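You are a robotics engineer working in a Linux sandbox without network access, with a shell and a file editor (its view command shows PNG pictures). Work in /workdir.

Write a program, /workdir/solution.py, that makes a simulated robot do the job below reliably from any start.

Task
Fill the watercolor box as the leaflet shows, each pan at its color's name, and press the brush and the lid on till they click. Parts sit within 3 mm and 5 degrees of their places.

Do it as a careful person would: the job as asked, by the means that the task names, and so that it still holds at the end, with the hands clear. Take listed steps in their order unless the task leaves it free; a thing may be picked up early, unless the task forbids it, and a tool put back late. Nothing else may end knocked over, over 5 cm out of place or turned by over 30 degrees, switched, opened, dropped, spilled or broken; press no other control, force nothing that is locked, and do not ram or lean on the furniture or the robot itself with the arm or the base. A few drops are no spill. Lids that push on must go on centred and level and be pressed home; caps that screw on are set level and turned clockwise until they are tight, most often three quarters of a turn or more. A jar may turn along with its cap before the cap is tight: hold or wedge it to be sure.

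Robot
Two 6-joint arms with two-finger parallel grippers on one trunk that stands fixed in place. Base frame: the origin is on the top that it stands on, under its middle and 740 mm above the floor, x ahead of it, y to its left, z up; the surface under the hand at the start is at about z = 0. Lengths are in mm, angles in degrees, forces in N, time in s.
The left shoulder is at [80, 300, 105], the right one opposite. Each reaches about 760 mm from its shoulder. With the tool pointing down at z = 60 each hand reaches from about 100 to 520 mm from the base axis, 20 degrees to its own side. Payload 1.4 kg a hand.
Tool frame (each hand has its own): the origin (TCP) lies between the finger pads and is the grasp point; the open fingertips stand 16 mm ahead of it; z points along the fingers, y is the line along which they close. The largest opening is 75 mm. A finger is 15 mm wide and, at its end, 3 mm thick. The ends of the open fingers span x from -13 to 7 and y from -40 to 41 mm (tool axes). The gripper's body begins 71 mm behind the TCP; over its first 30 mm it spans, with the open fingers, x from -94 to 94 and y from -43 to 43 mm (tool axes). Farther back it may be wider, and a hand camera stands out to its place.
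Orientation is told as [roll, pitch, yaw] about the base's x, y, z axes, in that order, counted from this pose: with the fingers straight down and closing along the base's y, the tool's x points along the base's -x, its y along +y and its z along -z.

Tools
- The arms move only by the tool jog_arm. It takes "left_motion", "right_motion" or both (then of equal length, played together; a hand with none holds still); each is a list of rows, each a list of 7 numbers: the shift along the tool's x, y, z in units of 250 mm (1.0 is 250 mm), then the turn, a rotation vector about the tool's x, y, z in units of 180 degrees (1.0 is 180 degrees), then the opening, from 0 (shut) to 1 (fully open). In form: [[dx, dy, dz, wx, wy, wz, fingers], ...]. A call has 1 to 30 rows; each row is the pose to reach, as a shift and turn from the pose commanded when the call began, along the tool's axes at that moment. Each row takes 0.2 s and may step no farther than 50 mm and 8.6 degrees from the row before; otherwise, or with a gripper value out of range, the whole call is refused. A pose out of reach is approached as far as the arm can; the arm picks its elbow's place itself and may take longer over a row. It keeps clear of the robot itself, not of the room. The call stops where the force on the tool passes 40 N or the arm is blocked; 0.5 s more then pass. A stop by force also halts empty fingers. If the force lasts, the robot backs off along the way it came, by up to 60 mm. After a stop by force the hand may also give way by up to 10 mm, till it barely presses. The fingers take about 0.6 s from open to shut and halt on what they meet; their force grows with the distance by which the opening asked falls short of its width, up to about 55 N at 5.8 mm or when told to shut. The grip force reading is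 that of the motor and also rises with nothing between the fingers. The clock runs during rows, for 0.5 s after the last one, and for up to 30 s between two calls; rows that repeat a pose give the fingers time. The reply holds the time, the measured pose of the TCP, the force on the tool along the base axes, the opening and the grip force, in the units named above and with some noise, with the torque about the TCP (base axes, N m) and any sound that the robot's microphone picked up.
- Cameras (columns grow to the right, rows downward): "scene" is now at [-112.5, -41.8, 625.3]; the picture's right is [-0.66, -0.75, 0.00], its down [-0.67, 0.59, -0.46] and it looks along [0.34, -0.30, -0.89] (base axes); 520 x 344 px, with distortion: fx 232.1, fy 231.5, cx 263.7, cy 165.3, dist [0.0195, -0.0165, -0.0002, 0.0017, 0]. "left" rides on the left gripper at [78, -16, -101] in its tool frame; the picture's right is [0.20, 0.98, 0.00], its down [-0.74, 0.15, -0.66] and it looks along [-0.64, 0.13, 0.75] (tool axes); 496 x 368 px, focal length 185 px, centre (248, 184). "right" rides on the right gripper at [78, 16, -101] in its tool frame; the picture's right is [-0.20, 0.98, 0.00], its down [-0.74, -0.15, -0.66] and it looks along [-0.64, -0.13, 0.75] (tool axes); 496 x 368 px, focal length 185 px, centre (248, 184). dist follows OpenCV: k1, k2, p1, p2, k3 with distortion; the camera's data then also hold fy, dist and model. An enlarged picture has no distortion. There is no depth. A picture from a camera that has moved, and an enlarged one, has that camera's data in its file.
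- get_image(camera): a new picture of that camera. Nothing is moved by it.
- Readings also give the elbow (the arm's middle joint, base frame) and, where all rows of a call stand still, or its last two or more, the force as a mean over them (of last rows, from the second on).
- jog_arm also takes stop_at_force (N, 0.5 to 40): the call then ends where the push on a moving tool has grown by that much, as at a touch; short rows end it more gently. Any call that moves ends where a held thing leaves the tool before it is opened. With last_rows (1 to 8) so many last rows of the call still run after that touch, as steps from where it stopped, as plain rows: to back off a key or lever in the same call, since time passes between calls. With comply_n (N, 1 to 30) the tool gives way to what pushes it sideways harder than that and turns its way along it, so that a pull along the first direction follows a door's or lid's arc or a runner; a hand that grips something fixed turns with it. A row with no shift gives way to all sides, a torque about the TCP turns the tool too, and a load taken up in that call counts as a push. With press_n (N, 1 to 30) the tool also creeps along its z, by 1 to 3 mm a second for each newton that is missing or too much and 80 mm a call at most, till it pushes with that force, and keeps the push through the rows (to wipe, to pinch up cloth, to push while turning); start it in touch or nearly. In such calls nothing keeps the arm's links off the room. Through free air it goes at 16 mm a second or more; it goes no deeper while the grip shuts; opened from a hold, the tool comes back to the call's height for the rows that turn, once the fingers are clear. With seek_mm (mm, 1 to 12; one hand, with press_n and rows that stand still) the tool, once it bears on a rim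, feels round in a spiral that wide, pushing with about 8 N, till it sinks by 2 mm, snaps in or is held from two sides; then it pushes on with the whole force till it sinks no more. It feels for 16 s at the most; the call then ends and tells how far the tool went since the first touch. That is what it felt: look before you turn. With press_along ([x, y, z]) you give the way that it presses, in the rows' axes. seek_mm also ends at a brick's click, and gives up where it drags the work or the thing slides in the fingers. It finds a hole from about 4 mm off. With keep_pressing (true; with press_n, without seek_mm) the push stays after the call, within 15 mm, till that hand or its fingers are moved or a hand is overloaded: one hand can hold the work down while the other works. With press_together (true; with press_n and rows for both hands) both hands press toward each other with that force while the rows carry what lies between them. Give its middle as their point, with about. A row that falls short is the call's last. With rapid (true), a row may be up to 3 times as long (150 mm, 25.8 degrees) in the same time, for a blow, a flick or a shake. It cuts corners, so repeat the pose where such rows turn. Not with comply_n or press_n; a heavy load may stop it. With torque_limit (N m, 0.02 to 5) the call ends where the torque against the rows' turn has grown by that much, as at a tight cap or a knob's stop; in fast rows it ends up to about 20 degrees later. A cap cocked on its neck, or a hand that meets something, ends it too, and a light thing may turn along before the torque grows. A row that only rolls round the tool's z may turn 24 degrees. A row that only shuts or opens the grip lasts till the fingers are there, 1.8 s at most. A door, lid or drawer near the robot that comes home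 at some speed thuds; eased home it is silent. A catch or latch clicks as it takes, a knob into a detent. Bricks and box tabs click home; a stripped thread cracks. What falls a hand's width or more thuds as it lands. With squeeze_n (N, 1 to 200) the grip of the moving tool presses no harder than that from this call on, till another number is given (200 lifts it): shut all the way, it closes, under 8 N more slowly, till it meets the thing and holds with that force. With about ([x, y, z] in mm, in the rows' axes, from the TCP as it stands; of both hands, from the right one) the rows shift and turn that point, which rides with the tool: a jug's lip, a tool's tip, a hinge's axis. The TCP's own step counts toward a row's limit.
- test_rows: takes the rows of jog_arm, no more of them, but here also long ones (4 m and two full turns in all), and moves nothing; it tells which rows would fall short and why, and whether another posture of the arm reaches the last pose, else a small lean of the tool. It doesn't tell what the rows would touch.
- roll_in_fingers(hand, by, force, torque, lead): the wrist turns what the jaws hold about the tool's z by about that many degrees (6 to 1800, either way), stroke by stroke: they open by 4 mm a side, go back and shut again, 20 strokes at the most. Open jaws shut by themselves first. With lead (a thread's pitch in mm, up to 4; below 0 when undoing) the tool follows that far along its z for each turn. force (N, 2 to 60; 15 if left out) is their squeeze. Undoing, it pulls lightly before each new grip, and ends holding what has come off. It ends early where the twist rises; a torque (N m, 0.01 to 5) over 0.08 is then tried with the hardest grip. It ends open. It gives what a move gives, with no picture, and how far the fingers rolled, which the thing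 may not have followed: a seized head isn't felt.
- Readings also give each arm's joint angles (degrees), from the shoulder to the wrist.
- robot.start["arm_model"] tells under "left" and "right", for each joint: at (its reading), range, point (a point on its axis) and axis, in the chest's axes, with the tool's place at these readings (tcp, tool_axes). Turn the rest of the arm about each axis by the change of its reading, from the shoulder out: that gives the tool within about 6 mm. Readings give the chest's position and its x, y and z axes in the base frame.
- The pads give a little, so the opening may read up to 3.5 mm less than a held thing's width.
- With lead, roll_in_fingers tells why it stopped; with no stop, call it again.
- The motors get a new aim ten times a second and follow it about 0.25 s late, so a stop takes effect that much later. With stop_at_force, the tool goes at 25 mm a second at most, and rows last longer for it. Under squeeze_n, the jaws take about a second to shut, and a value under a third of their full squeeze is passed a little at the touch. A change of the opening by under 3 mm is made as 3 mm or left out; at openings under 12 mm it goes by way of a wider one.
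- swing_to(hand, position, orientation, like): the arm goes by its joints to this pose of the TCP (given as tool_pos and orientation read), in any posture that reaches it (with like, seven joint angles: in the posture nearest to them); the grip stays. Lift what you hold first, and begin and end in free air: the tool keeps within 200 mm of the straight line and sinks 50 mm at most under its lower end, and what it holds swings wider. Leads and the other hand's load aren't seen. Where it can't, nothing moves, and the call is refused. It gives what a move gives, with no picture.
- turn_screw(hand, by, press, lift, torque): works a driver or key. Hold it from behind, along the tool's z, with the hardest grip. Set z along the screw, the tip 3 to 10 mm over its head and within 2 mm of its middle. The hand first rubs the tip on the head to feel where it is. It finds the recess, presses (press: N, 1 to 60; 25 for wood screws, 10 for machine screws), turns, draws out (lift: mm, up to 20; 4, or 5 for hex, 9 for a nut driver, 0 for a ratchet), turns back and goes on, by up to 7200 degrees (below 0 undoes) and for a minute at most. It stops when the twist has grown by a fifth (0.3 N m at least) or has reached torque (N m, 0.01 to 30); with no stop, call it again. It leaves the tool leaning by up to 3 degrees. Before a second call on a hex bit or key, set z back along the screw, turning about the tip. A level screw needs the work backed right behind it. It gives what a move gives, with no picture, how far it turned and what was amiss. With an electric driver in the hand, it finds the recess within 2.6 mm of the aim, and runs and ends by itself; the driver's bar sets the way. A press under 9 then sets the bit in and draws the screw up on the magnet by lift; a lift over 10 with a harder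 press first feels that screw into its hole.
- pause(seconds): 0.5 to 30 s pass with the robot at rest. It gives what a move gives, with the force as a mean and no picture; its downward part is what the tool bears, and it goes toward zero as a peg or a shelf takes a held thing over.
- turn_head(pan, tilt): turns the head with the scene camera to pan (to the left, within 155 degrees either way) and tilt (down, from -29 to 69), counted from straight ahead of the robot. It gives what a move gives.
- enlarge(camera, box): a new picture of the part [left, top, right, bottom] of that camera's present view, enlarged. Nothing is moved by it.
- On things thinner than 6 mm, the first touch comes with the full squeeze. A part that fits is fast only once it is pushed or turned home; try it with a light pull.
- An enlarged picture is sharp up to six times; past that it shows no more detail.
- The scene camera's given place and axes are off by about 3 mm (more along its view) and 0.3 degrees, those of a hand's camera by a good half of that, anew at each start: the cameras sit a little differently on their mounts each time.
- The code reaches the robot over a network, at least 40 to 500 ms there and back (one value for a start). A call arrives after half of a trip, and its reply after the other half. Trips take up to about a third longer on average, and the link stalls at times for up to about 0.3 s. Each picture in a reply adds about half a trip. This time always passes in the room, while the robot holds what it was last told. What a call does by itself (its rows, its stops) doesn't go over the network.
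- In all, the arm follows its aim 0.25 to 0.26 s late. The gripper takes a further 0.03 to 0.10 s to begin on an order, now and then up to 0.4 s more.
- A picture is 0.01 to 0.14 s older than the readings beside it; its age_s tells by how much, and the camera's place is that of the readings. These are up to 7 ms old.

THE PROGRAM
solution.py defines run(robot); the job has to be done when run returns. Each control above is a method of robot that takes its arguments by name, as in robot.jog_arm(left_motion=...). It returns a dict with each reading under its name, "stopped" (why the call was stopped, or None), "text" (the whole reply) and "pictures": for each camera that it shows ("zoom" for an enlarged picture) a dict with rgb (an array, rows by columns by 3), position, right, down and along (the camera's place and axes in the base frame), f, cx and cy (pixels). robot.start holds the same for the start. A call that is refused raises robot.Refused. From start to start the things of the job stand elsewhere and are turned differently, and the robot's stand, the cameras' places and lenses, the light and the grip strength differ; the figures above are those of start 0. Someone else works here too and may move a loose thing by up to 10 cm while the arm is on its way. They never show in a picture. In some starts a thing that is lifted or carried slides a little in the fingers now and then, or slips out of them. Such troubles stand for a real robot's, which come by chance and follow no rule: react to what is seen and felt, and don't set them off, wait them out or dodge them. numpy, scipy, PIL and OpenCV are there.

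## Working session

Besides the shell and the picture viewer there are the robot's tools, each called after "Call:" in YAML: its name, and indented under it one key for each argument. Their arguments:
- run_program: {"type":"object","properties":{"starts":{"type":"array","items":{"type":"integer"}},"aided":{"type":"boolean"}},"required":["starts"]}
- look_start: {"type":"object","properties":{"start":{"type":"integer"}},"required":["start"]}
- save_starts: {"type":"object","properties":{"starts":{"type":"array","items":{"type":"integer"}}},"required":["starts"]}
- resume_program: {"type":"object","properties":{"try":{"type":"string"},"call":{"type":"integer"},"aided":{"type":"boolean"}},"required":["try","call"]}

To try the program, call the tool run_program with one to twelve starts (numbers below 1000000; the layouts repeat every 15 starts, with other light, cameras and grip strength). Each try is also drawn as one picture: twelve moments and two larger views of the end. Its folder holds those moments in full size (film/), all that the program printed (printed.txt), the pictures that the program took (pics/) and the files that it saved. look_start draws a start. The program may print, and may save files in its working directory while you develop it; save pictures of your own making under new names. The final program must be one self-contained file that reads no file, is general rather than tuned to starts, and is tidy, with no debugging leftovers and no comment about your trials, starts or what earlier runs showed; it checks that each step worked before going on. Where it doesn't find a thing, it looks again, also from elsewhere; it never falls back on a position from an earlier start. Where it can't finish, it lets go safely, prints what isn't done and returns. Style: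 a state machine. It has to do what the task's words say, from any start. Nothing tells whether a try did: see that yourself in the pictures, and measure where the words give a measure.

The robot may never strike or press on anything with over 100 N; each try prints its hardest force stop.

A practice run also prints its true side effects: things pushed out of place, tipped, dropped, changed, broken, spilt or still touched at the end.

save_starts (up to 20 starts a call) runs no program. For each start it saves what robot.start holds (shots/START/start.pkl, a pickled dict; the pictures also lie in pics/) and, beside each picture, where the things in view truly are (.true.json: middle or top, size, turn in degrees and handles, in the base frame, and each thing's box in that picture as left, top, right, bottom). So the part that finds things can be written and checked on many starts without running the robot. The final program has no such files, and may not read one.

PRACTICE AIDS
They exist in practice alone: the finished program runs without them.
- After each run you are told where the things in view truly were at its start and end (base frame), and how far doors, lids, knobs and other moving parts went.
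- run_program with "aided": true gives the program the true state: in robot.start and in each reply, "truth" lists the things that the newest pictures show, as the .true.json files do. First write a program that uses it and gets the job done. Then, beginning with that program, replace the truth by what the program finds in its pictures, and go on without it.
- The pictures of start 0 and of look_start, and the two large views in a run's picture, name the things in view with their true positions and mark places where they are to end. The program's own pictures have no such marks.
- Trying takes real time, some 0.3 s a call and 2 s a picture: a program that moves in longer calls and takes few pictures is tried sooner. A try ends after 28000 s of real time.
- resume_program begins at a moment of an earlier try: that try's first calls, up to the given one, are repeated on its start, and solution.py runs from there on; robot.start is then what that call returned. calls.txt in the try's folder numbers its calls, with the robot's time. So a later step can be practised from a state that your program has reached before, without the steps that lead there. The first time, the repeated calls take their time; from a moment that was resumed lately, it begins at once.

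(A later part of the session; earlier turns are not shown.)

View /workdir/pics/a.png

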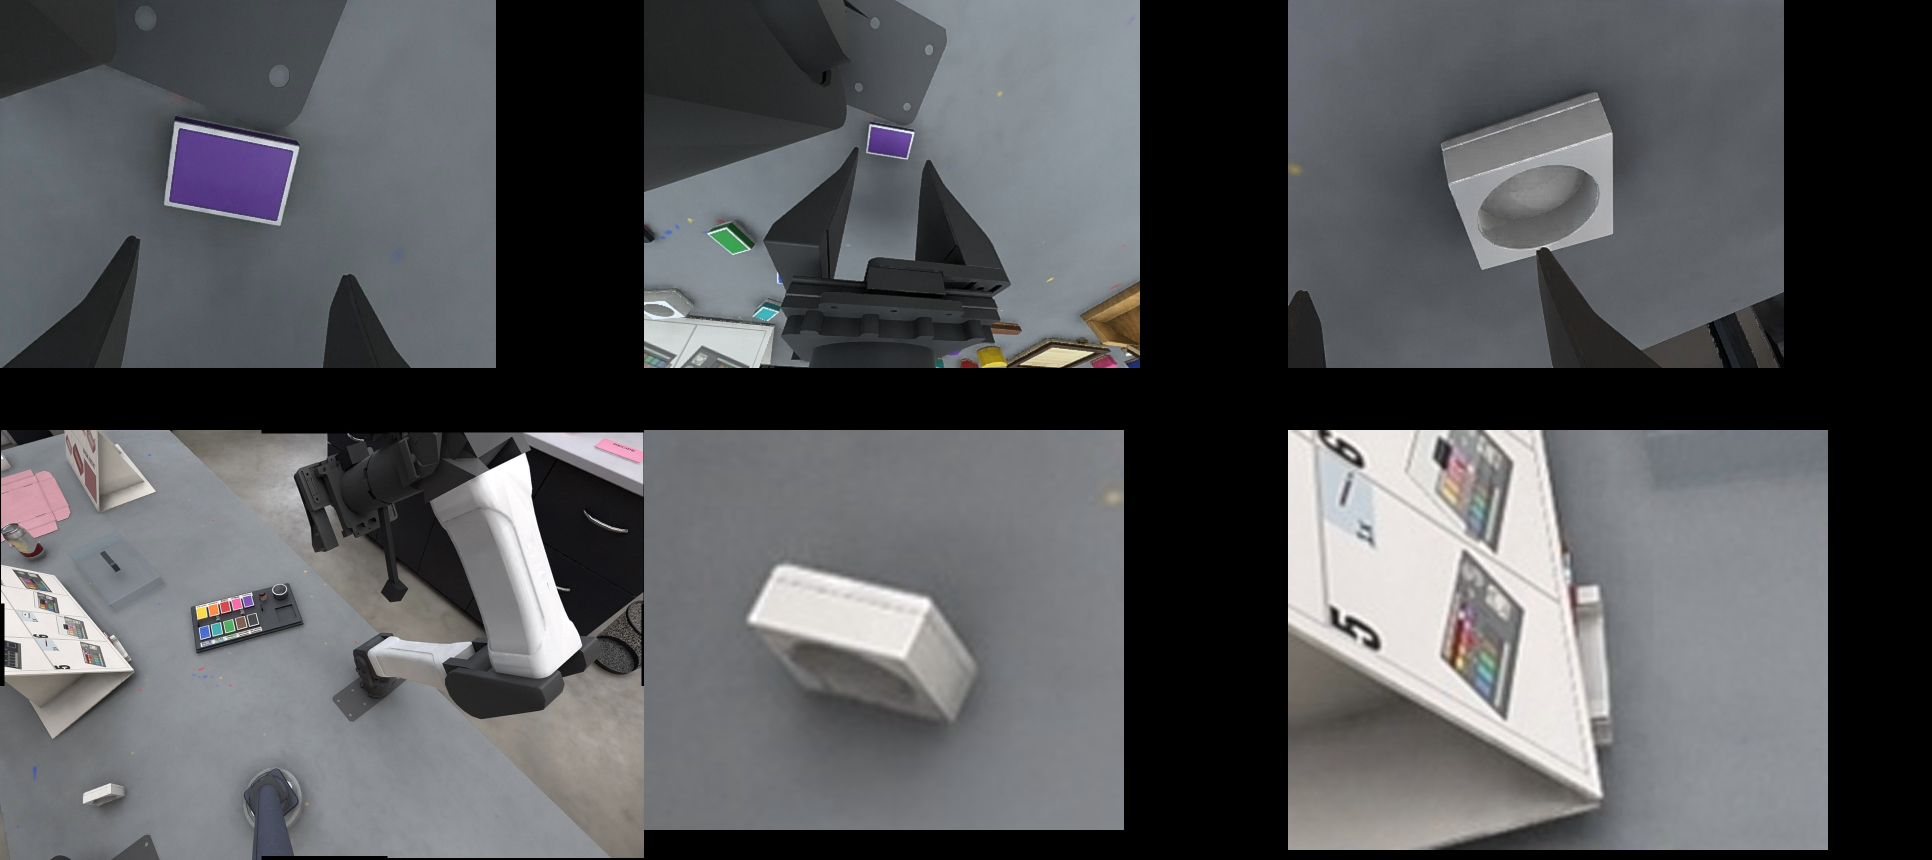

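```bash
cd /workdir; wc -l src/*.py; cat src/p1*.py src/p2*.py
```

```text
   192 src/p1_geometry.py
   114 src/p2_pictures.py
   144 src/p3_things.py
   258 src/p4_outlines.py
   188 src/p4b_finding.py
   197 src/p5_arm.py
   179 src/p6_planner.py
   350 src/p7_bench.py
   172 src/p8_plans.py
   364 src/p9_job.py
  2158 total
"""Fill the watercolor box as its leaflet shows, and close it.

The head camera finds the things. The hand cameras then measure each part and the tray from
close by; these looks also calibrate the arms, whose readings are some degrees off. A state
machine takes one part after the other through find, plan, pick, place and check.

Lengths are in mm and angles in degrees. A pose is a 4 x 4 matrix. The frame of a thing has its
origin under its middle, on the surface that it stands on, and z upward.
"""
import functools
import itertools
from dataclasses import dataclass, field

import cv2
import numpy as np
from scipy.optimize import least_squares
from scipy.sparse.csgraph import dijkstra
from scipy.spatial import ConvexHull, KDTree
from scipy.spatial.distance import cdist
from scipy.spatial.transform import Rotation

# ---------------------------------------------------------------------------------------------
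# Poses
# ---------------------------------------------------------------------------------------------

X, Y, Z = 0, 1, 2
DOWN = np.diag([-1.0, 1.0, -1.0, 1.0])  # the tool with its fingers straight down


def shift(x=0.0, y=0.0, z=0.0):
    pose = np.eye(4)
    pose[:3, 3] = x, y, z
    return pose


def turn(axis, degrees):
    """The turn about a coordinate axis; an array of angles gives an array of poses."""
    angle = np.radians(degrees)
    pose = np.zeros(np.shape(angle) + (4, 4))
    i, j = (axis + 1) % 3, (axis + 2) % 3
    pose[..., axis, axis] = pose[..., 3, 3] = 1
    pose[..., i, i] = pose[..., j, j] = np.cos(angle)
    pose[..., j, i] = np.sin(angle)
    pose[..., i, j] = -np.sin(angle)
    return pose


def flat(x, y, yaw, z=0.0):
    """The pose of a thing that stands level; arrays give an array of poses."""
    x, y, yaw, z = np.broadcast_arrays(x, y, yaw, z)
    pose = turn(Z, yaw)
    pose[..., :3, 3] = np.stack([x, y, z], -1)
    return pose


def nudge(motion):
    """The pose for a shift and a rotation vector."""
    pose = shift(*motion[:3])
    pose[:3, :3] = Rotation.from_rotvec(motion[3:], degrees=True).as_matrix()
    return pose


def motion_of(pose):
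    return np.r_[pose[:3, 3], Rotation.from_matrix(pose[:3, :3]).as_rotvec(degrees=True)]


def inverse(pose):
    return np.linalg.inv(pose)


def carry(pose, points):
    """The points, given in the frame of the pose, in the frame around it."""
    return np.asarray(points, float) @ np.swapaxes(pose[..., :3, :3], -1, -2) + (
        pose[..., None, :3, 3] if pose.ndim > 2 else pose[:3, 3])


def yaw_of(pose):
    return float(np.degrees(np.arctan2(pose[1, 0], pose[0, 0])))


def tilt_of(pose):
    return float(np.degrees(np.arccos(np.clip(pose[2, 2], -1, 1))))


def levelled(pose, z=0.0):
    return flat(pose[0, 3], pose[1, 3], yaw_of(pose), z)


def apart(a, b):
    """The level distance between two poses."""
    return float(np.hypot(*(a[:2, 3] - b[:2, 3])))


def grid(*axes):
    return np.array(list(itertools.product(*axes)), float)


# ---------------------------------------------------------------------------------------------
# The robot's build
# ---------------------------------------------------------------------------------------------

SIDE = {"left": 1, "right": -1}
JOINT_AXES = (Z, Y, Y, Y, X, Z)
LINKS = ((20, 0, 0), (0, 0, 264), (-60, 0, 245), (0, 0, 74), (0, 0, 0), (44, 0, 166.5))
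JOINT_LOW = np.array([-148.0, -88.0, 25.0, -88.0, -88.0, -118.0])
JOINT_HIGH = np.array([148.0, 118.0, 175.0, 88.0, 88.0, 118.0])
OPENING = 75.0
FINGER_REACH = 16.0  # how far the fingertips stand ahead of the TCP

# Balls (x, y, z, radius) that cover each link, in the frame of the joint before it.
LINK_BALLS = (
    [(0, 0, -60, 50), (20, 0, 0, 52)],
    [(0, 0, z, 40) for z in (50, 95, 140, 185, 225)] + [(0, 0, 264, 50)],
    [(-45, 0, 8, 48)] + [(-60, 0, z, 38) for z in (60, 100, 140, 180, 215)],
    [(0, 0, 0, 44), (0, 0, 38, 42), (-48, 0, 74, 42), (18, 0, 74, 34)],
    [(0, 0, 25, 33), (0, 0, 58, 33)],
)
POLE_BALLS = np.array([(0, 0, 10, 52)] + [(-0.3 * z, 0, z, 30) for z in range(50, 500, 30)])


def arm_base(hand):
    return shift(60, 300 * SIDE[hand], 105)


def joint_frames(hand, joints):
    """The frames of the six joints and of the tool; also for an array of postures."""
    joints = np.asarray(joints, float)
    frames, pose = [], arm_base(hand)
    for i, (axis, link) in enumerate(zip(JOINT_AXES, LINKS)):
        frames.append(pose @ turn(axis, joints[..., i]))
        pose = frames[-1] @ shift(*link)
    return frames + [pose]


def tool_pose(hand, joints):
    return joint_frames(hand, joints)[-1]


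def joints_for(hand, pose):
    """The elbow-up posture for a tool pose (or an array of them); stretched if it is too far."""
    wrist = pose[..., :3, 3] - 44 * pose[..., :3, 0] - 166.5 * pose[..., :3, 2]
    wrist = wrist - arm_base(hand)[:3, 3]
    swing = np.arctan2(wrist[..., 1], wrist[..., 0])
    axes = turn(Z, -np.degrees(swing)) @ pose
    pitch = np.arctan2(axes[..., 0, 2], axes[..., 2, 2]) % (2 * np.pi)
    out = np.hypot(wrist[..., 0], wrist[..., 1]) - 20 - 74 * np.sin(pitch)
    up = wrist[..., 2] - 74 * np.cos(pitch)
    upper, fore = 264.0, np.hypot(60, 245)
    cosine = np.clip((out ** 2 + up ** 2 - upper ** 2 - fore ** 2) / (2 * upper * fore), -1, 1)
    bend = np.arccos(cosine)
    shoulder = np.arctan2(out, up) - np.arctan2(fore * np.sin(bend), upper + fore * cosine)
    elbow = bend + np.arctan2(60, 245)
    return np.degrees(np.stack([
        swing, shoulder, elbow, pitch - shoulder - elbow,
        -np.arcsin(np.clip(axes[..., 1, 2], -1, 1)),
        np.arctan2(axes[..., 1, 0], axes[..., 1, 1])], -1))


def joint_room(joints):
    """How far the posture keeps from the nearest joint limit; below zero if out of reach."""
    room = np.minimum(joints - JOINT_LOW, JOINT_HIGH - joints).min(-1)
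    return np.nan_to_num(room, nan=-100.0)


@functools.lru_cache(maxsize=64)
def hand_balls(hand, width):
    """Balls that cover the gripper, its fingers and its camera, in the tool's frame."""
    balls = [(x, y, -74, 19) for x in (-76, -43, -10) for y in (-26, 0, 26)]
    balls += [(92, -17 * SIDE[hand], -110, 20), (60, -14 * SIDE[hand], -112, 10),
              (25, -8 * SIDE[hand], -115, 10)]
    # At each height over the fingertip: its thickness, and how far back it spans.
    for height, thick, back in ((0, 3, -5.5), (3, 3.5, -8), (6, 4, -10), (10, 4.6, -13),
                                (14, 5.2, -16), (19, 6, -20), (25, 7, -25), (33, 9.5, -32),
                                (43, 13, -41), (55, 17, -56), (70, 24, -92)):
        radius = thick / 2
        count = 1 + int(np.ceil((12 - back - thick) / (thick + 2)))
        front = 5.5 + min(height, 6) * 0.2 + height * 0.04
        for x in np.linspace(back + radius, front - radius, count):
            for side in (1, -1):
                balls.append((x, side * (width / 2 + radius),
                              FINGER_REACH - max(height, radius), radius))
    return np.array(balls, float)


def body_balls(frames, tool_balls):
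    """The middles and radii of all balls of an arm, from the frames of its joints and tool."""
    groups = [np.array(balls, float) for balls in LINK_BALLS] + [tool_balls]
    middles = [carry(frame, balls[:, :3])
               for frame, balls in zip(frames[:5] + frames[6:], groups)]
    return np.concatenate(middles, -2), np.concatenate([balls[:, 3] for balls in groups])


# ---------------------------------------------------------------------------------------------
# Pictures
# ---------------------------------------------------------------------------------------------

class View:
    """A picture without distortion, with its lens and the pose that was read for its camera."""

    def __init__(self, rgb, lens, camera):
        self.rgb = rgb
        self.focal, self.middle = lens[0], np.array(lens[1:], float)
        self.camera = camera
        self.size = np.array(rgb.shape[1::-1])
        self.layers = {}

    @classmethod
    def of(cls, picture):
        axes = np.array([picture["right"], picture["down"], picture["along"]], float).T
        camera = shift(*picture["position"])
        camera[:3, :3] = Rotation.from_matrix(axes).as_matrix()
        rgb, lens = np.ascontiguousarray(picture["rgb"]), [picture[k] for k in ("f", "cx", "cy")]
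        if picture.get("dist") is not None:
            ideal = np.array([[lens[0], 0, lens[1] - 0.5], [0, lens[0], lens[2] - 0.5], [0, 0, 1]])
            real = ideal.copy()
            real[1, 1] = picture.get("fy", lens[0])
            rgb = cv2.undistort(rgb, real, np.array(picture["dist"], float), None, ideal)
        return cls(rgb, lens, camera)

    @classmethod
    def joined(cls, views):
        """One picture from overlapping enlargements of the same view."""
        focal = views[0].focal
        low = np.min([-v.middle * focal / v.focal for v in views], 0)
        high = np.max([(v.size - v.middle) * focal / v.focal for v in views], 0)
        size = tuple(int(n) for n in high - low)
        total, weights = np.zeros(size[::-1] + (3,), np.float32), np.zeros(size[::-1], np.float32)
        for view in views:
            scale = focal / view.focal
            offset = (0.5 - view.middle) * scale - low - 0.5
            warp = np.array([[scale, 0, offset[0]], [0, scale, offset[1]]])
            ramps = [np.minimum(np.arange(n), np.arange(n)[::-1]) + 0.01 for n in view.size]
            weight = cv2.warpAffine(np.outer(ramps[1], ramps[0]).astype(np.float32), warp, size)
            total += weight[..., None] * cv2.warpAffine(
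                view.rgb, warp, size, flags=cv2.INTER_CUBIC, borderMode=cv2.BORDER_REPLICATE)
            weights += weight
        rgb = total / np.maximum(weights, 1e-9)[..., None]
        return cls(np.clip(rgb + 0.5, 0, 255).astype(np.uint8), (focal, *-low), views[0].camera)

    def pixels(self, points):
        """Where points, given in the camera's frame, show."""
        return self.middle + self.focal * points[..., :2] / np.maximum(points[..., 2:], 1.0)

    def show(self, points):
        """Where points, given in the base frame, show."""
        return self.pixels(carry(inverse(self.camera), points))

    def holds(self, pixels, border=0.0):
        return ((pixels >= border) & (pixels <= self.size - border)).all(-1)

    def on_level(self, pixels, z):
        """The points at height z that show at these pixels."""
        rays = (np.asarray(pixels, float) - self.middle) / self.focal
        rays = np.concatenate([rays, np.ones(rays.shape[:-1] + (1,))], -1) @ self.camera[:3, :3].T
        eye = self.camera[:3, 3]
        return eye + rays * (z - eye[2]) / np.minimum(rays[..., 2:], -1e-3)

    def layer(self, kind, blur=0.8):
        """The picture with even noise: all of its "colour", or one channel for "white" or "red"."""
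        if (kind, blur) not in self.layers:
            roots = np.sqrt(self.rgb.astype(np.float32) + 5)
            red, green, blue = cv2.split(roots)
            image = {"colour": roots, "red": red - green,
                     "white": np.minimum(np.minimum(red, green), blue)}[kind]
            self.layers[kind, blur] = cv2.GaussianBlur(image, (0, 0), blur)
        return self.layers[kind, blur]


def rise(layer, difference):
    """How much an edge stands out; in colour it may rise or fall."""
    return np.sqrt((difference ** 2).mean(-1)) if layer == "colour" else difference


def sample(image, pixels):
    """The image's values at an array of pixels of any shape."""
    where = (np.clip(pixels, -1e4, 1e4).reshape(-1, 2) - 0.5).astype(np.float32)
    count = len(where)
    where = np.pad(where, ((0, -count % 512 or 512), (0, 0))).reshape(-1, 512, 2)
    values = cv2.remap(image, where, None, cv2.INTER_LINEAR, borderMode=cv2.BORDER_REPLICATE)
    return values.reshape((-1,) + image.shape[2:])[:count].reshape(
        pixels.shape[:-1] + image.shape[2:])


def past_robot(view, arms, margin=12.0):
    """A mask of where the robot itself does not show in a picture."""
    mask = np.ones(view.rgb.shape[:2], np.uint8)
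    groups = [arm.balls() for arm in arms] + [(POLE_BALLS[:, :3], POLE_BALLS[:, 3])]
    rays = np.random.default_rng(0).normal(size=(60, 3))
    rays /= np.linalg.norm(rays, axis=1, keepdims=True)
    for middles, radii in groups:
        for middle, radius in zip(carry(inverse(view.camera), middles), radii):
            skin = middle + rays * (radius + margin)
            skin = skin[skin[:, 2] > 30]
            if len(skin) > 2:
                cv2.fillConvexPoly(mask, cv2.convexHull(view.pixels(skin).astype(np.int32)), 0)
    return mask


def ground_colour(view, middle, radius, free=None):
    """The colour of the bare top around a point, though dark things may cover much of it."""
    steps = np.linspace(-radius, radius, 25)
    pixels = view.show(grid(middle[0] + steps, middle[1] + steps, (0,)))
    pixels = pixels[view.holds(pixels) & (free is None or sample(free, pixels) > 0)]
    colours = sample(view.rgb, np.vstack([pixels, view.size / 2])).astype(np.float32)
    colours = colours[np.argsort(colours.sum(1))]
    return np.median(colours[len(colours) * 9 // 20:len(colours) * 3 // 4 + 1], 0)
```

```bash
cd /workdir; cat src/p3*.py src/p4_*.py
```

```text
# ---------------------------------------------------------------------------------------------
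# The things of the job
# ---------------------------------------------------------------------------------------------

DECK, FLOOR = 13.8, 8.2  # heights of the tray's deck and of its pockets' floors
PAN_COLUMNS, PAN_ROW = np.arange(-102.0, 15.0, 29.0), 31.0
BAR_ROWS = {1: 54.5, -1: -61.85}  # where the labels show each colour as a bar
POCKETS = {"pan": (25.2, 37.2), "vial": 21.1, "cup": 39.1, "dish": (45.2, 45.2)}
CLIP_COLUMNS = (-66.0, -6.0)
END_STOPS = (-114.5, 42.5)
BRUSH_AXIS, BRUSH_RADIUS = 17.0, 5.0  # the height of the brush's axis on its rest, and its radius
LID_TOP = 38.0
LEAFLET_WIDTH, LEAFLET_HEIGHT = 421.0, 303.0
LEAFLET_SHEET = turn(X, 60)  # on its stand: x along its foot, y up the sheet, z out of its face
WARM_ROW = ("yellow", "orange", "red", "pink", "purple")
COOL_ROW = ("blue", "teal", "green", "brown", "black")
ROUND = ("vial", "cup")


def block(size, at=(0, 0, 0), rounding=0.0):
    """A box (pose, half size, radius of its upright edges) that stands on the point at."""
    return shift(at[0], at[1], at[2] + size[2] / 2), np.array(size) / 2, rounding


BLOCKS = {
    "pan": [block((24, 36, 14))],
    "vial": [block((20, 20, 30), rounding=10)],
    "cup": [block((38, 38, 28), rounding=19)],
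    "dish": [block((44, 44, 18))],
    "brush": [block((150, 10, 10), (0, 0, -5))],
    "rest": [block((88, 26, 4))] + [block((10, 24, 17), (x, 0, 0)) for x in (-34, 34)],
    "lid": [block((261, 141, LID_TOP)), block((70, 14, 22), (0, 0, LID_TOP))],
    "tray": [block((262, 142, DECK))] + [block((8, 16, 28), (x, 0, 0)) for x in CLIP_COLUMNS]
    + [block((4, 14, 25), (x, 0, 0)) for x in END_STOPS],
    "leaflet": [(LEAFLET_SHEET @ shift(0, LEAFLET_HEIGHT / 2, -3),
                 np.array([LEAFLET_WIDTH / 2, LEAFLET_HEIGHT / 2, 3]), 0.0),
                block((420, 190, 3), (0, 95, 0)), block((240, 130, 90), (0, 122, 0)),
                block((240, 55, 180), (0, 135, 0))],
}
# What the robot keeps its hands out of: the feet of its arms and of its head's pole.
ROBOT_FEET = [block((78, 218, 55), (57, y, 0)) for y in (300, -300)] + [
    block((74, 74, 100), (4, 0, 0), 37)]


@dataclass(eq=False)
class Thing:
    name: str
    kind: str
    pose: np.ndarray = None  # where it was last seen, if anywhere
    seat: np.ndarray = None  # its place in the tray's frame
    lost: bool = True  # it has to be searched for
    done: bool = False
    tries: int = 0  # troubles with it so far
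    moves: int = 0  # how often it was set down elsewhere on the table
    missed: list = field(default_factory=list)  # where a close look did not show it
    barred: list = field(default_factory=list)  # the hands and tool poses that did not get it

    @property
    def middle(self):
        return carry(self.pose, sights(self.kind)).mean(0)


def sights(kind):
    """The points of a thing between which a close look has to be aimed."""
    if kind == "brush":
        return grid((-75, 75), (0,), (0,))
    return BLOCKS[kind][kind == "lid"][0][None, :3, 3]


def job_parts():
    """The parts in the order of the leaflet's steps."""
    parts = []
    for row, y in ((WARM_ROW, PAN_ROW), (COOL_ROW, -PAN_ROW)):
        # The pans beside the clips go in first, while the fingers have room at their long sides.
        parts += [Thing(row[i], "pan", seat=shift(PAN_COLUMNS[i], y, FLOOR))
                  for i in (1, 3, 0, 2, 4)]
    return parts + [Thing("vial", "vial", seat=shift(53, 35, FLOOR)),
                    Thing("dish", "dish", seat=shift(96, -30, FLOOR)),
                    Thing("cup", "cup", seat=shift(99, 31, FLOOR)),
                    Thing("brush", "brush", seat=shift(-36, 0, 22)),
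                    Thing("lid", "lid", seat=shift(0, 0, FLOOR))]


def twins(kind):
    """The turns after which a thing of this kind looks and serves the same."""
    if kind == "brush":
        return turn(X, np.arange(-60, 61, 15))
    step = 15 if kind in ROUND else {"dish": 90, "tray": 360}.get(kind, 180)
    return turn(Z, np.arange(0, 360, step))


@dataclass
class Grip:
    tool: np.ndarray  # the tool's pose in the thing's frame
    width: float
    cost: float
    crosswise: bool  # the fingers close along the thing's x


def grips(kind):
    """The ways to hold a thing. The tool leans about its closing line only, to reach far."""
    # Where along its x, the tool's turn, the width there, the fingertips' height and their
    # shifts along the side.
    sides = {
        "pan": [(0, 0, 36, 7.3, (0, 5, -5)), (0, 90, 24, 7.3, (0, 6, -6))],
        "vial": [(0, 0, 20, 8, (0,)), (0, 0, 20, 12, (0,))],
        "cup": [(0, 0, 38, 12, (0,)), (0, 0, 38, 17, (0,))],
        "dish": [(0, 0, 44, 8, (0, 8)), (0, 0, 44, 10.5, (8, -8))],
        "brush": [(0, yaw, 10, height, (0, 10, -10)) for yaw in (0, 180) for height in (-5, -3)],
        "lid": [(0, 0, 14, LID_TOP + 6, (0, 12))],
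        "tray": [(x, yaw, 4 if yaw % 180 else 14, 17, (0,))
                 for x in END_STOPS for yaw in range(0, 360, 90)],
    }[kind]
    found = []
    for x, yaw, width, height, offsets in sides:
        for offset, lean in itertools.product(offsets, (0, 10, -10, 20, -20, 25, -25, 30, -30, 35)):
            tip = shift(-offset, 0, height + 5.5 * np.sin(np.radians(abs(lean))))
            tool = flat(x, 0, yaw) @ tip @ turn(Y, -lean) @ DOWN @ shift(z=-FINGER_REACH)
            cost = (lean / 15) ** 2 + abs(offset) / 4 + abs(x) / 60 + height - sides[0][3]
            found.append(Grip(tool, width, cost, yaw == 90))
    return found


def gaps(middles, radii, blocks, far=50.0):
    """The least distance from each ball to any of the blocks, counted up to far."""
    shape, middles = middles.shape[:-1], middles.reshape(-1, 3)
    radii = np.broadcast_to(radii, shape).ravel()
    least = np.full(len(middles), far)
    for pose, half, rounding in blocks:
        near = np.flatnonzero(middles[:, 2] - radii < pose[2, 3] + abs(pose[2, :3]) @ half + far)
        over = abs((middles[near] - pose[:3, 3]) @ pose[:3, :3]) - half
        beside, above = over[:, :2] + rounding, over[:, 2]
        beside = (np.hypot(*np.maximum(beside, 0).T) - rounding
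                  + np.minimum(np.maximum(*beside.T), 0))
        gap = (np.hypot(np.maximum(beside, 0), np.maximum(above, 0))
               + np.minimum(np.maximum(beside, above), 0))
        least[near] = np.minimum(least[near], gap - radii[near])
    return least.reshape(shape)


def blocks_of(kind, pose):
    return [(pose @ local, half, rounding) for local, half, rounding in BLOCKS[kind]]


# ---------------------------------------------------------------------------------------------
# Outlines: points on the edges of a thing, and how to fit them to a picture
# ---------------------------------------------------------------------------------------------

# The columns of an outline. Seen along ALONG, the brighter side of an edge is its left one. An
# edge shows from where FACING points and BEHIND does not; either may be nil. With a RADIUS, the
# point lies on the axis of a round part whose contour runs that far to its left.
POINT, ALONG, FACING, BEHIND, RADIUS = slice(0, 3), slice(3, 6), slice(6, 9), slice(9, 12), 12


def line(start, end, step, facing=(0, 0, 0), behind=(0, 0, 0), radius=(0, 0)):
    start, end = np.array(start, float), np.array(end, float)
    length = np.linalg.norm(end - start)
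    count = max(1, round(length / step))
    shares = (np.arange(count)[:, None] + 0.5) / count
    return np.hstack([start + (end - start) * shares,
                      np.tile(np.r_[(end - start) / length, facing, behind], (count, 1)),
                      radius[0] + (radius[1] - radius[0]) * shares])


def loop(size, at, step, bright="inside", shows="all"):
    """A level rectangle, or a circle if size is a number; shows: "all", "near" or "far"."""
    if np.ndim(size):
        corners = np.array([(1, 1), (-1, 1), (-1, -1), (1, -1)]) * size / 2
    else:
        angles = np.linspace(0, 2 * np.pi, round(np.pi * size / step), endpoint=False)
        corners = np.c_[np.cos(angles), np.sin(angles)] * size / 2 / np.cos(angles[1] / 2)
    corners = np.c_[corners, np.zeros(len(corners))] + at
    sides = []
    for start, end in zip(corners, np.roll(corners, -1, 0)):
        outward = np.cross(end - start, (0, 0, 1)) / np.linalg.norm(end - start)
        ends = (start, end) if bright == "inside" else (end, start)
        sides.append(line(*ends, step, outward * {"all": 0, "near": 1, "far": -1}[shows]))
    return np.vstack(sides)


def contour(start, end, radius, step, bright="inside"):
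    """The two sides of a round part, with its radii at both ends."""
    radius = np.array(radius) * (-1 if bright == "inside" else 1)
    return np.vstack([line(start, end, step, radius=radius),
                      line(end, start, step, radius=radius[::-1])])


def silhouette(corners, step):
    """The edges that part a dark convex body from what is behind it."""
    hull, edges = ConvexHull(corners), []
    for face, plane, neighbours in zip(hull.simplices, hull.equations, hull.neighbors):
        for i, neighbour in enumerate(neighbours):
            inside, start, end = hull.points[np.roll(face, -i)]
            normal, beyond = plane[:3], hull.equations[neighbour, :3]
            if np.cross(end - start, inside - start) @ normal > 0:
                start, end = end, start
            if normal @ beyond < 0.99:
                edges.append(line(start, end, step, normal, beyond))
    return np.vstack(edges)


def moved(outline, pose):
    outline = outline.copy()
    outline[:, :RADIUS] = (outline[:, :RADIUS].reshape(-1, 4, 3) @ pose[:3, :3].T).reshape(-1, 12)
    outline[:, POINT] += pose[:3, 3]
    return outline


def tray_outline(parts=()):
    """The tray with its labels and pockets, and with the pans that are in it."""
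    edges = [loop((262, 142), (0, 0, 7.3), 4.5, "outside", "far"),
             loop((262, 142), (0, 0, 2.3), 4.5, "outside", "near")]
    for side in (1, -1):
        edges.append(loop((145.3, 12.35), (-44.05, side * 58.18, DECK), 3.6))
        edges += [loop((22.8, 2.53), (x, BAR_ROWS[side], DECK), 4.6, "outside")
                  for x in PAN_COLUMNS]
    for part in parts or job_parts():
        at = part.seat[:2, 3]
        if part.kind in POCKETS and not part.done:
            edges += [loop(POCKETS[part.kind], (*at, DECK), 4.5, "outside"),
                      loop(POCKETS[part.kind], (*at, FLOOR), 6, shows="far")]
        elif part.kind == "pan":
            edges += [loop((24.3, 36.3), (*at, FLOOR + 14), 7, shows="far"),
                      loop((20.8, 32.8), (*at, FLOOR + 14), 7, "outside")]
    return np.vstack(edges)


def finger_outline(width):
    """The fingertips in the tool's frame, as the hand's camera sees them."""
    edges = []
    for side in (1, -1):
        corners = np.array([(-19.1, 0, -0.7), (-5, 0, 15.3), (5.7, 0, 15.3), (5.7, 2.6, 15.3),
                            (6, 5.5, -1.7)])[::side]
        corners[:, 1] = side * (corners[:, 1] + width / 2)
        edges += [line(start, end, 1.3) for start, end in zip(corners, corners[1:])]
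    return np.vstack(edges)


def pan_outline(step):
    return np.vstack([loop((24.15, 36.15), (0, 0, 14), step, shows="far"),
                      loop((21, 33), (0, 0, 14.2), step, "outside"),
                      loop((24.15, 36.15), (0, 0, 12.85), step, shows="near"),
                      loop((24, 36), (0, 0, 6.2), step, "outside", "near")])


def brush_outline():
    """The red handle and the brown bristles, which point along x."""
    edges = [contour((0, 0, start), (0, 0, end), radii, 3.5) for start, end, *radii in (
        (-74, -66, 3.25, 4.15), (-66, -56, 4.15, 4.6), (-56, 36, 4.6, 4.55), (58, 65, 3.8, 3.6))]
    edges += [contour((0, 0, 66), (0, 0, 73), (3.25, 1.7), 1.2),
              loop(9.4, (0, 0, 36.4), 0.6, "outside", "near"),
              loop(7.8, (0, 0, 57.1), 0.6, shows="near")]
    angles = np.radians(np.arange(0, 360, 8))
    butt = silhouette([(radius * np.cos(angle), radius * np.sin(angle), z)
                       for z, radius in ((-75, 3.2), (-66, 4.2)) for angle in angles], 9)
    butt[:, ALONG] *= -1
    return moved(np.vstack(edges + [butt[butt[:, 2] < -74.9]]), turn(Y, 90))


def handle_outline(step):
    profile = ((35.9, LID_TOP - 0.8), (34.3, 56.5), (32.2, 60))
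    return silhouette([(end * x, side * 6.8, z) for x, z in profile
                       for end in (1, -1) for side in (1, -1)], step)


OUTLINES = {
    "tray": tray_outline(),
    "pan": pan_outline(1.5),
    "vial": np.vstack([loop(17, (0, 0, 30), 1.3), loop(17, (0, 0, 22), 1.3, shows="near"),
                       loop(20, (0, 0, 1.5), 1.5, shows="near"),
                       contour((0, 0, 2), (0, 0, 19), (10, 10), 1.5),
                       contour((0, 0, 23), (0, 0, 29), (8.5, 8.5), 1.5)]),
    "cup": np.vstack([loop(38, (0, 0, 28), 2), loop(32.9, (0, 0, 28), 2),
                      loop(38, (0, 0, 1.2), 2, shows="near"),
                      contour((0, 0, 3), (0, 0, 26), (19, 19), 2)]),
    "dish": np.vstack([loop((44, 44), (0, 0, 18), 2), loop(35.9, (0, 0, 18), 2.5),
                       loop((44, 44), (0, 0, 2.1), 2, shows="near")]),
    "brush": brush_outline(),
    "lid": handle_outline(2),
    "leaflet": moved(loop((LEAFLET_WIDTH, LEAFLET_HEIGHT), (0, LEAFLET_HEIGHT / 2, 0), 6),
                     LEAFLET_SHEET),
}
LAYERS = {"tray": "white", "pan": "white", "vial": "colour", "cup": "colour", "dish": "colour",
          "brush": "red", "lid": "white"}


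def edge_points(outline, eye):
    """Where an outline's points lie as seen from the eye, and which of them face it."""
    rays = outline[:, POINT] - eye[..., None, :]
    rays = rays / np.linalg.norm(rays, axis=-1, keepdims=True)
    points = outline[:, POINT] + np.zeros_like(rays)
    if outline[:, RADIUS].any():
        left = np.cross(outline[:, ALONG], rays)
        left /= np.linalg.norm(left, axis=-1, keepdims=True) + 1e-9
        points = points + left * outline[:, RADIUS, None]
    facing, behind = (-(rays * outline[:, side]).sum(-1) for side in (FACING, BEHIND))
    shown = np.where(outline[:, BEHIND].any(1), (facing > 0) & (behind <= 0), facing > 0.12)
    return points, shown | ~outline[:, FACING].any(1)


def hidden(eye, points, balls, blocks):
    """Which points lie behind one of the balls (middles, radii) or blocks."""
    rays = points - eye
    covered = np.zeros(len(points), bool)
    if balls is not None:
        middles, radii = balls[0] - eye, balls[1]
        lengths = np.linalg.norm(rays, axis=1, keepdims=True)
        depths = rays / lengths @ middles.T
        covered = (((middles ** 2).sum(1) - depths ** 2 < radii ** 2)
                   & (depths > 0) & (depths < lengths + radii)).any(1)
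    for pose, half, _ in blocks:
        start, steps = carry(inverse(pose), eye), rays @ pose[:3, :3] + 1e-9
        walls = np.stack([(-half - 1 - start) / steps, (half + 1 - start) / steps])
        enter, leave = walls.min(0).max(1), walls.max(0).min(1)
        covered |= (enter < leave) & (enter < 1) & (leave > 0)
    return covered


def edge_offsets(view, layer, pixels, across, reach):
    """How far across (in pixels) the nearest rise of the layer lies, and how strong it is."""
    blur = max(0.7, round(reach / 3) / 2)
    spacing = max(0.5, blur / 1.5)
    steps = np.arange(-np.ceil(reach / spacing) - 2, np.ceil(reach / spacing) + 3) * spacing
    along = np.c_[-across[:, 1], across[:, 0]]
    lines = pixels[:, None] + across[:, None] * steps[:, None]
    profile = sum(sample(view.layer(layer, blur), lines + along[:, None] * aside)
                  for aside in (-1.2, 0, 1.2)) / 3
    rises = rise(layer, profile[:, 2:] - profile[:, :-2])
    before, here, after = rises[:, :-2], rises[:, 1:-1], rises[:, 2:]
    peaks = np.where((here > before) & (here >= after) & (here > 0.1), here, 0)
    best = np.arange(len(pixels)), (peaks * np.exp(-(steps[2:-2] / reach) ** 2)).argmax(1)
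    bend = np.minimum(before[best] - 2 * here[best] + after[best], -1e-6)
    offsets = steps[2:-2][best[1]] + spacing * (before[best] - after[best]) / bend / 2
    return np.where(peaks[best] > 0, offsets, 0), np.minimum(peaks[best], 1)


@dataclass
class Fit:
    pose: np.ndarray
    share: float  # of the edges in sight, how many were found in their place
    sight: float  # of the edges that face the camera, how many were in sight
    spread: np.ndarray  # the pose's standard deviations


def best_of(fits):
    return max(fits, key=lambda fit: fit.share)


def fit_outline(view, outline, guess, spread, reach, cover=(None, ()), layer="white"):
    """The pose near the guess at which the outline lies on the picture's edges.

    spread is the doubt in the guess, in the thing's own axes; reach is how far off, in mm, its
    edges may show; cover holds the balls and blocks that may stand in the way.
    """
    # Besides the pose, it is unknown how much thicker than it is a blurred red thing shows.
    pose, prior = guess, np.diag(np.r_[spread, 0.25 if layer == "red" else 0.01] ** -2)
    eye = view.camera[:3, 3]
    for i, span in enumerate(np.geomspace(max(reach, 0.7), 0.7, 3 + int(reach ** 0.6))):
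        points, shown = edge_points(outline, carry(inverse(pose), eye))
        if i % 3 == 0:
            free = ~hidden(eye, carry(pose, points), *cover)
        local = inverse(view.camera) @ pose
        seen = carry(local, points)
        use = shown & free & view.holds(view.pixels(seen), 3) & (seen[:, 2] > 30)
        if not use.any():
            return Fit(guess, 0.0, 0.0, np.array(spread, float))
        seen, pixels = seen[use], view.pixels(seen[use])
        along = view.pixels(seen + outline[use, ALONG] @ local[:3, :3].T * 0.1) - pixels
        across = np.c_[along[:, 1], -along[:, 0]] / np.hypot(*along.T)[:, None]
        scales = view.focal / seen[:, 2]
        window = max(span * np.median(scales), 1.5)
        offsets, strengths = edge_offsets(view, layer, pixels, across, window)
        offsets, windows = offsets / scales, window / scales
        slopes = np.c_[across, -(across * seen[:, :2]).sum(1) / seen[:, 2]] @ local[:3, :3]
        slopes = np.c_[slopes, np.radians(np.cross(points[use], slopes)), np.ones(len(slopes))]
        motion, so_far = np.zeros(7), np.r_[motion_of(inverse(guess) @ pose), 0]
        for tightness in (1, 0.6, 0.4, 0.3, 0.3):
            misses = (offsets - slopes @ motion) / (tightness * windows)
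            weights = strengths / (1 + misses ** 2) ** 2 / (0.4 * windows) ** 2
            knowledge = slopes.T @ (slopes * weights[:, None]) + prior
            motion = np.linalg.solve(knowledge, slopes.T @ (weights * offsets) - prior @ so_far)
        pose = pose @ nudge(motion[:6])
    found = (abs(offsets - slopes @ motion) < np.maximum(0.7 / scales, 0.35)) & (strengths > 0.15)
    spread = np.sqrt(np.diag(inverse(knowledge)))[:6]
    return Fit(pose, found.mean(), len(found) / shown.sum(), spread)


def outline_contrast(view, outline, poses, blur, layer="white"):
    """For each of these poses of a thing, how well its edges show in the picture."""
    contrasts, image = [], view.layer(layer, blur)
    for part in np.array_split(poses, 1 + len(poses) * len(outline) // 100000):
        local = inverse(view.camera) @ part
        eyes = -(local[:, None, :3, 3] @ local[:, :3, :3])[:, 0]
        points, shown = edge_points(outline, eyes)
        pixels = view.pixels(carry(local, points))
        along = view.pixels(carry(local, points + outline[:, ALONG])) - pixels
        across = along[..., ::-1] * (1, -1) / (np.linalg.norm(along, axis=-1)[..., None] + 1e-9)
        rises = rise(layer, sample(image, pixels + 1.2 * blur * across)
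                     - sample(image, pixels - 1.2 * blur * across))
        rises = np.tanh(rises) * shown * view.holds(pixels)
        contrasts.append(rises.sum(1) / shown.sum(1))
    return np.concatenate(contrasts)
```

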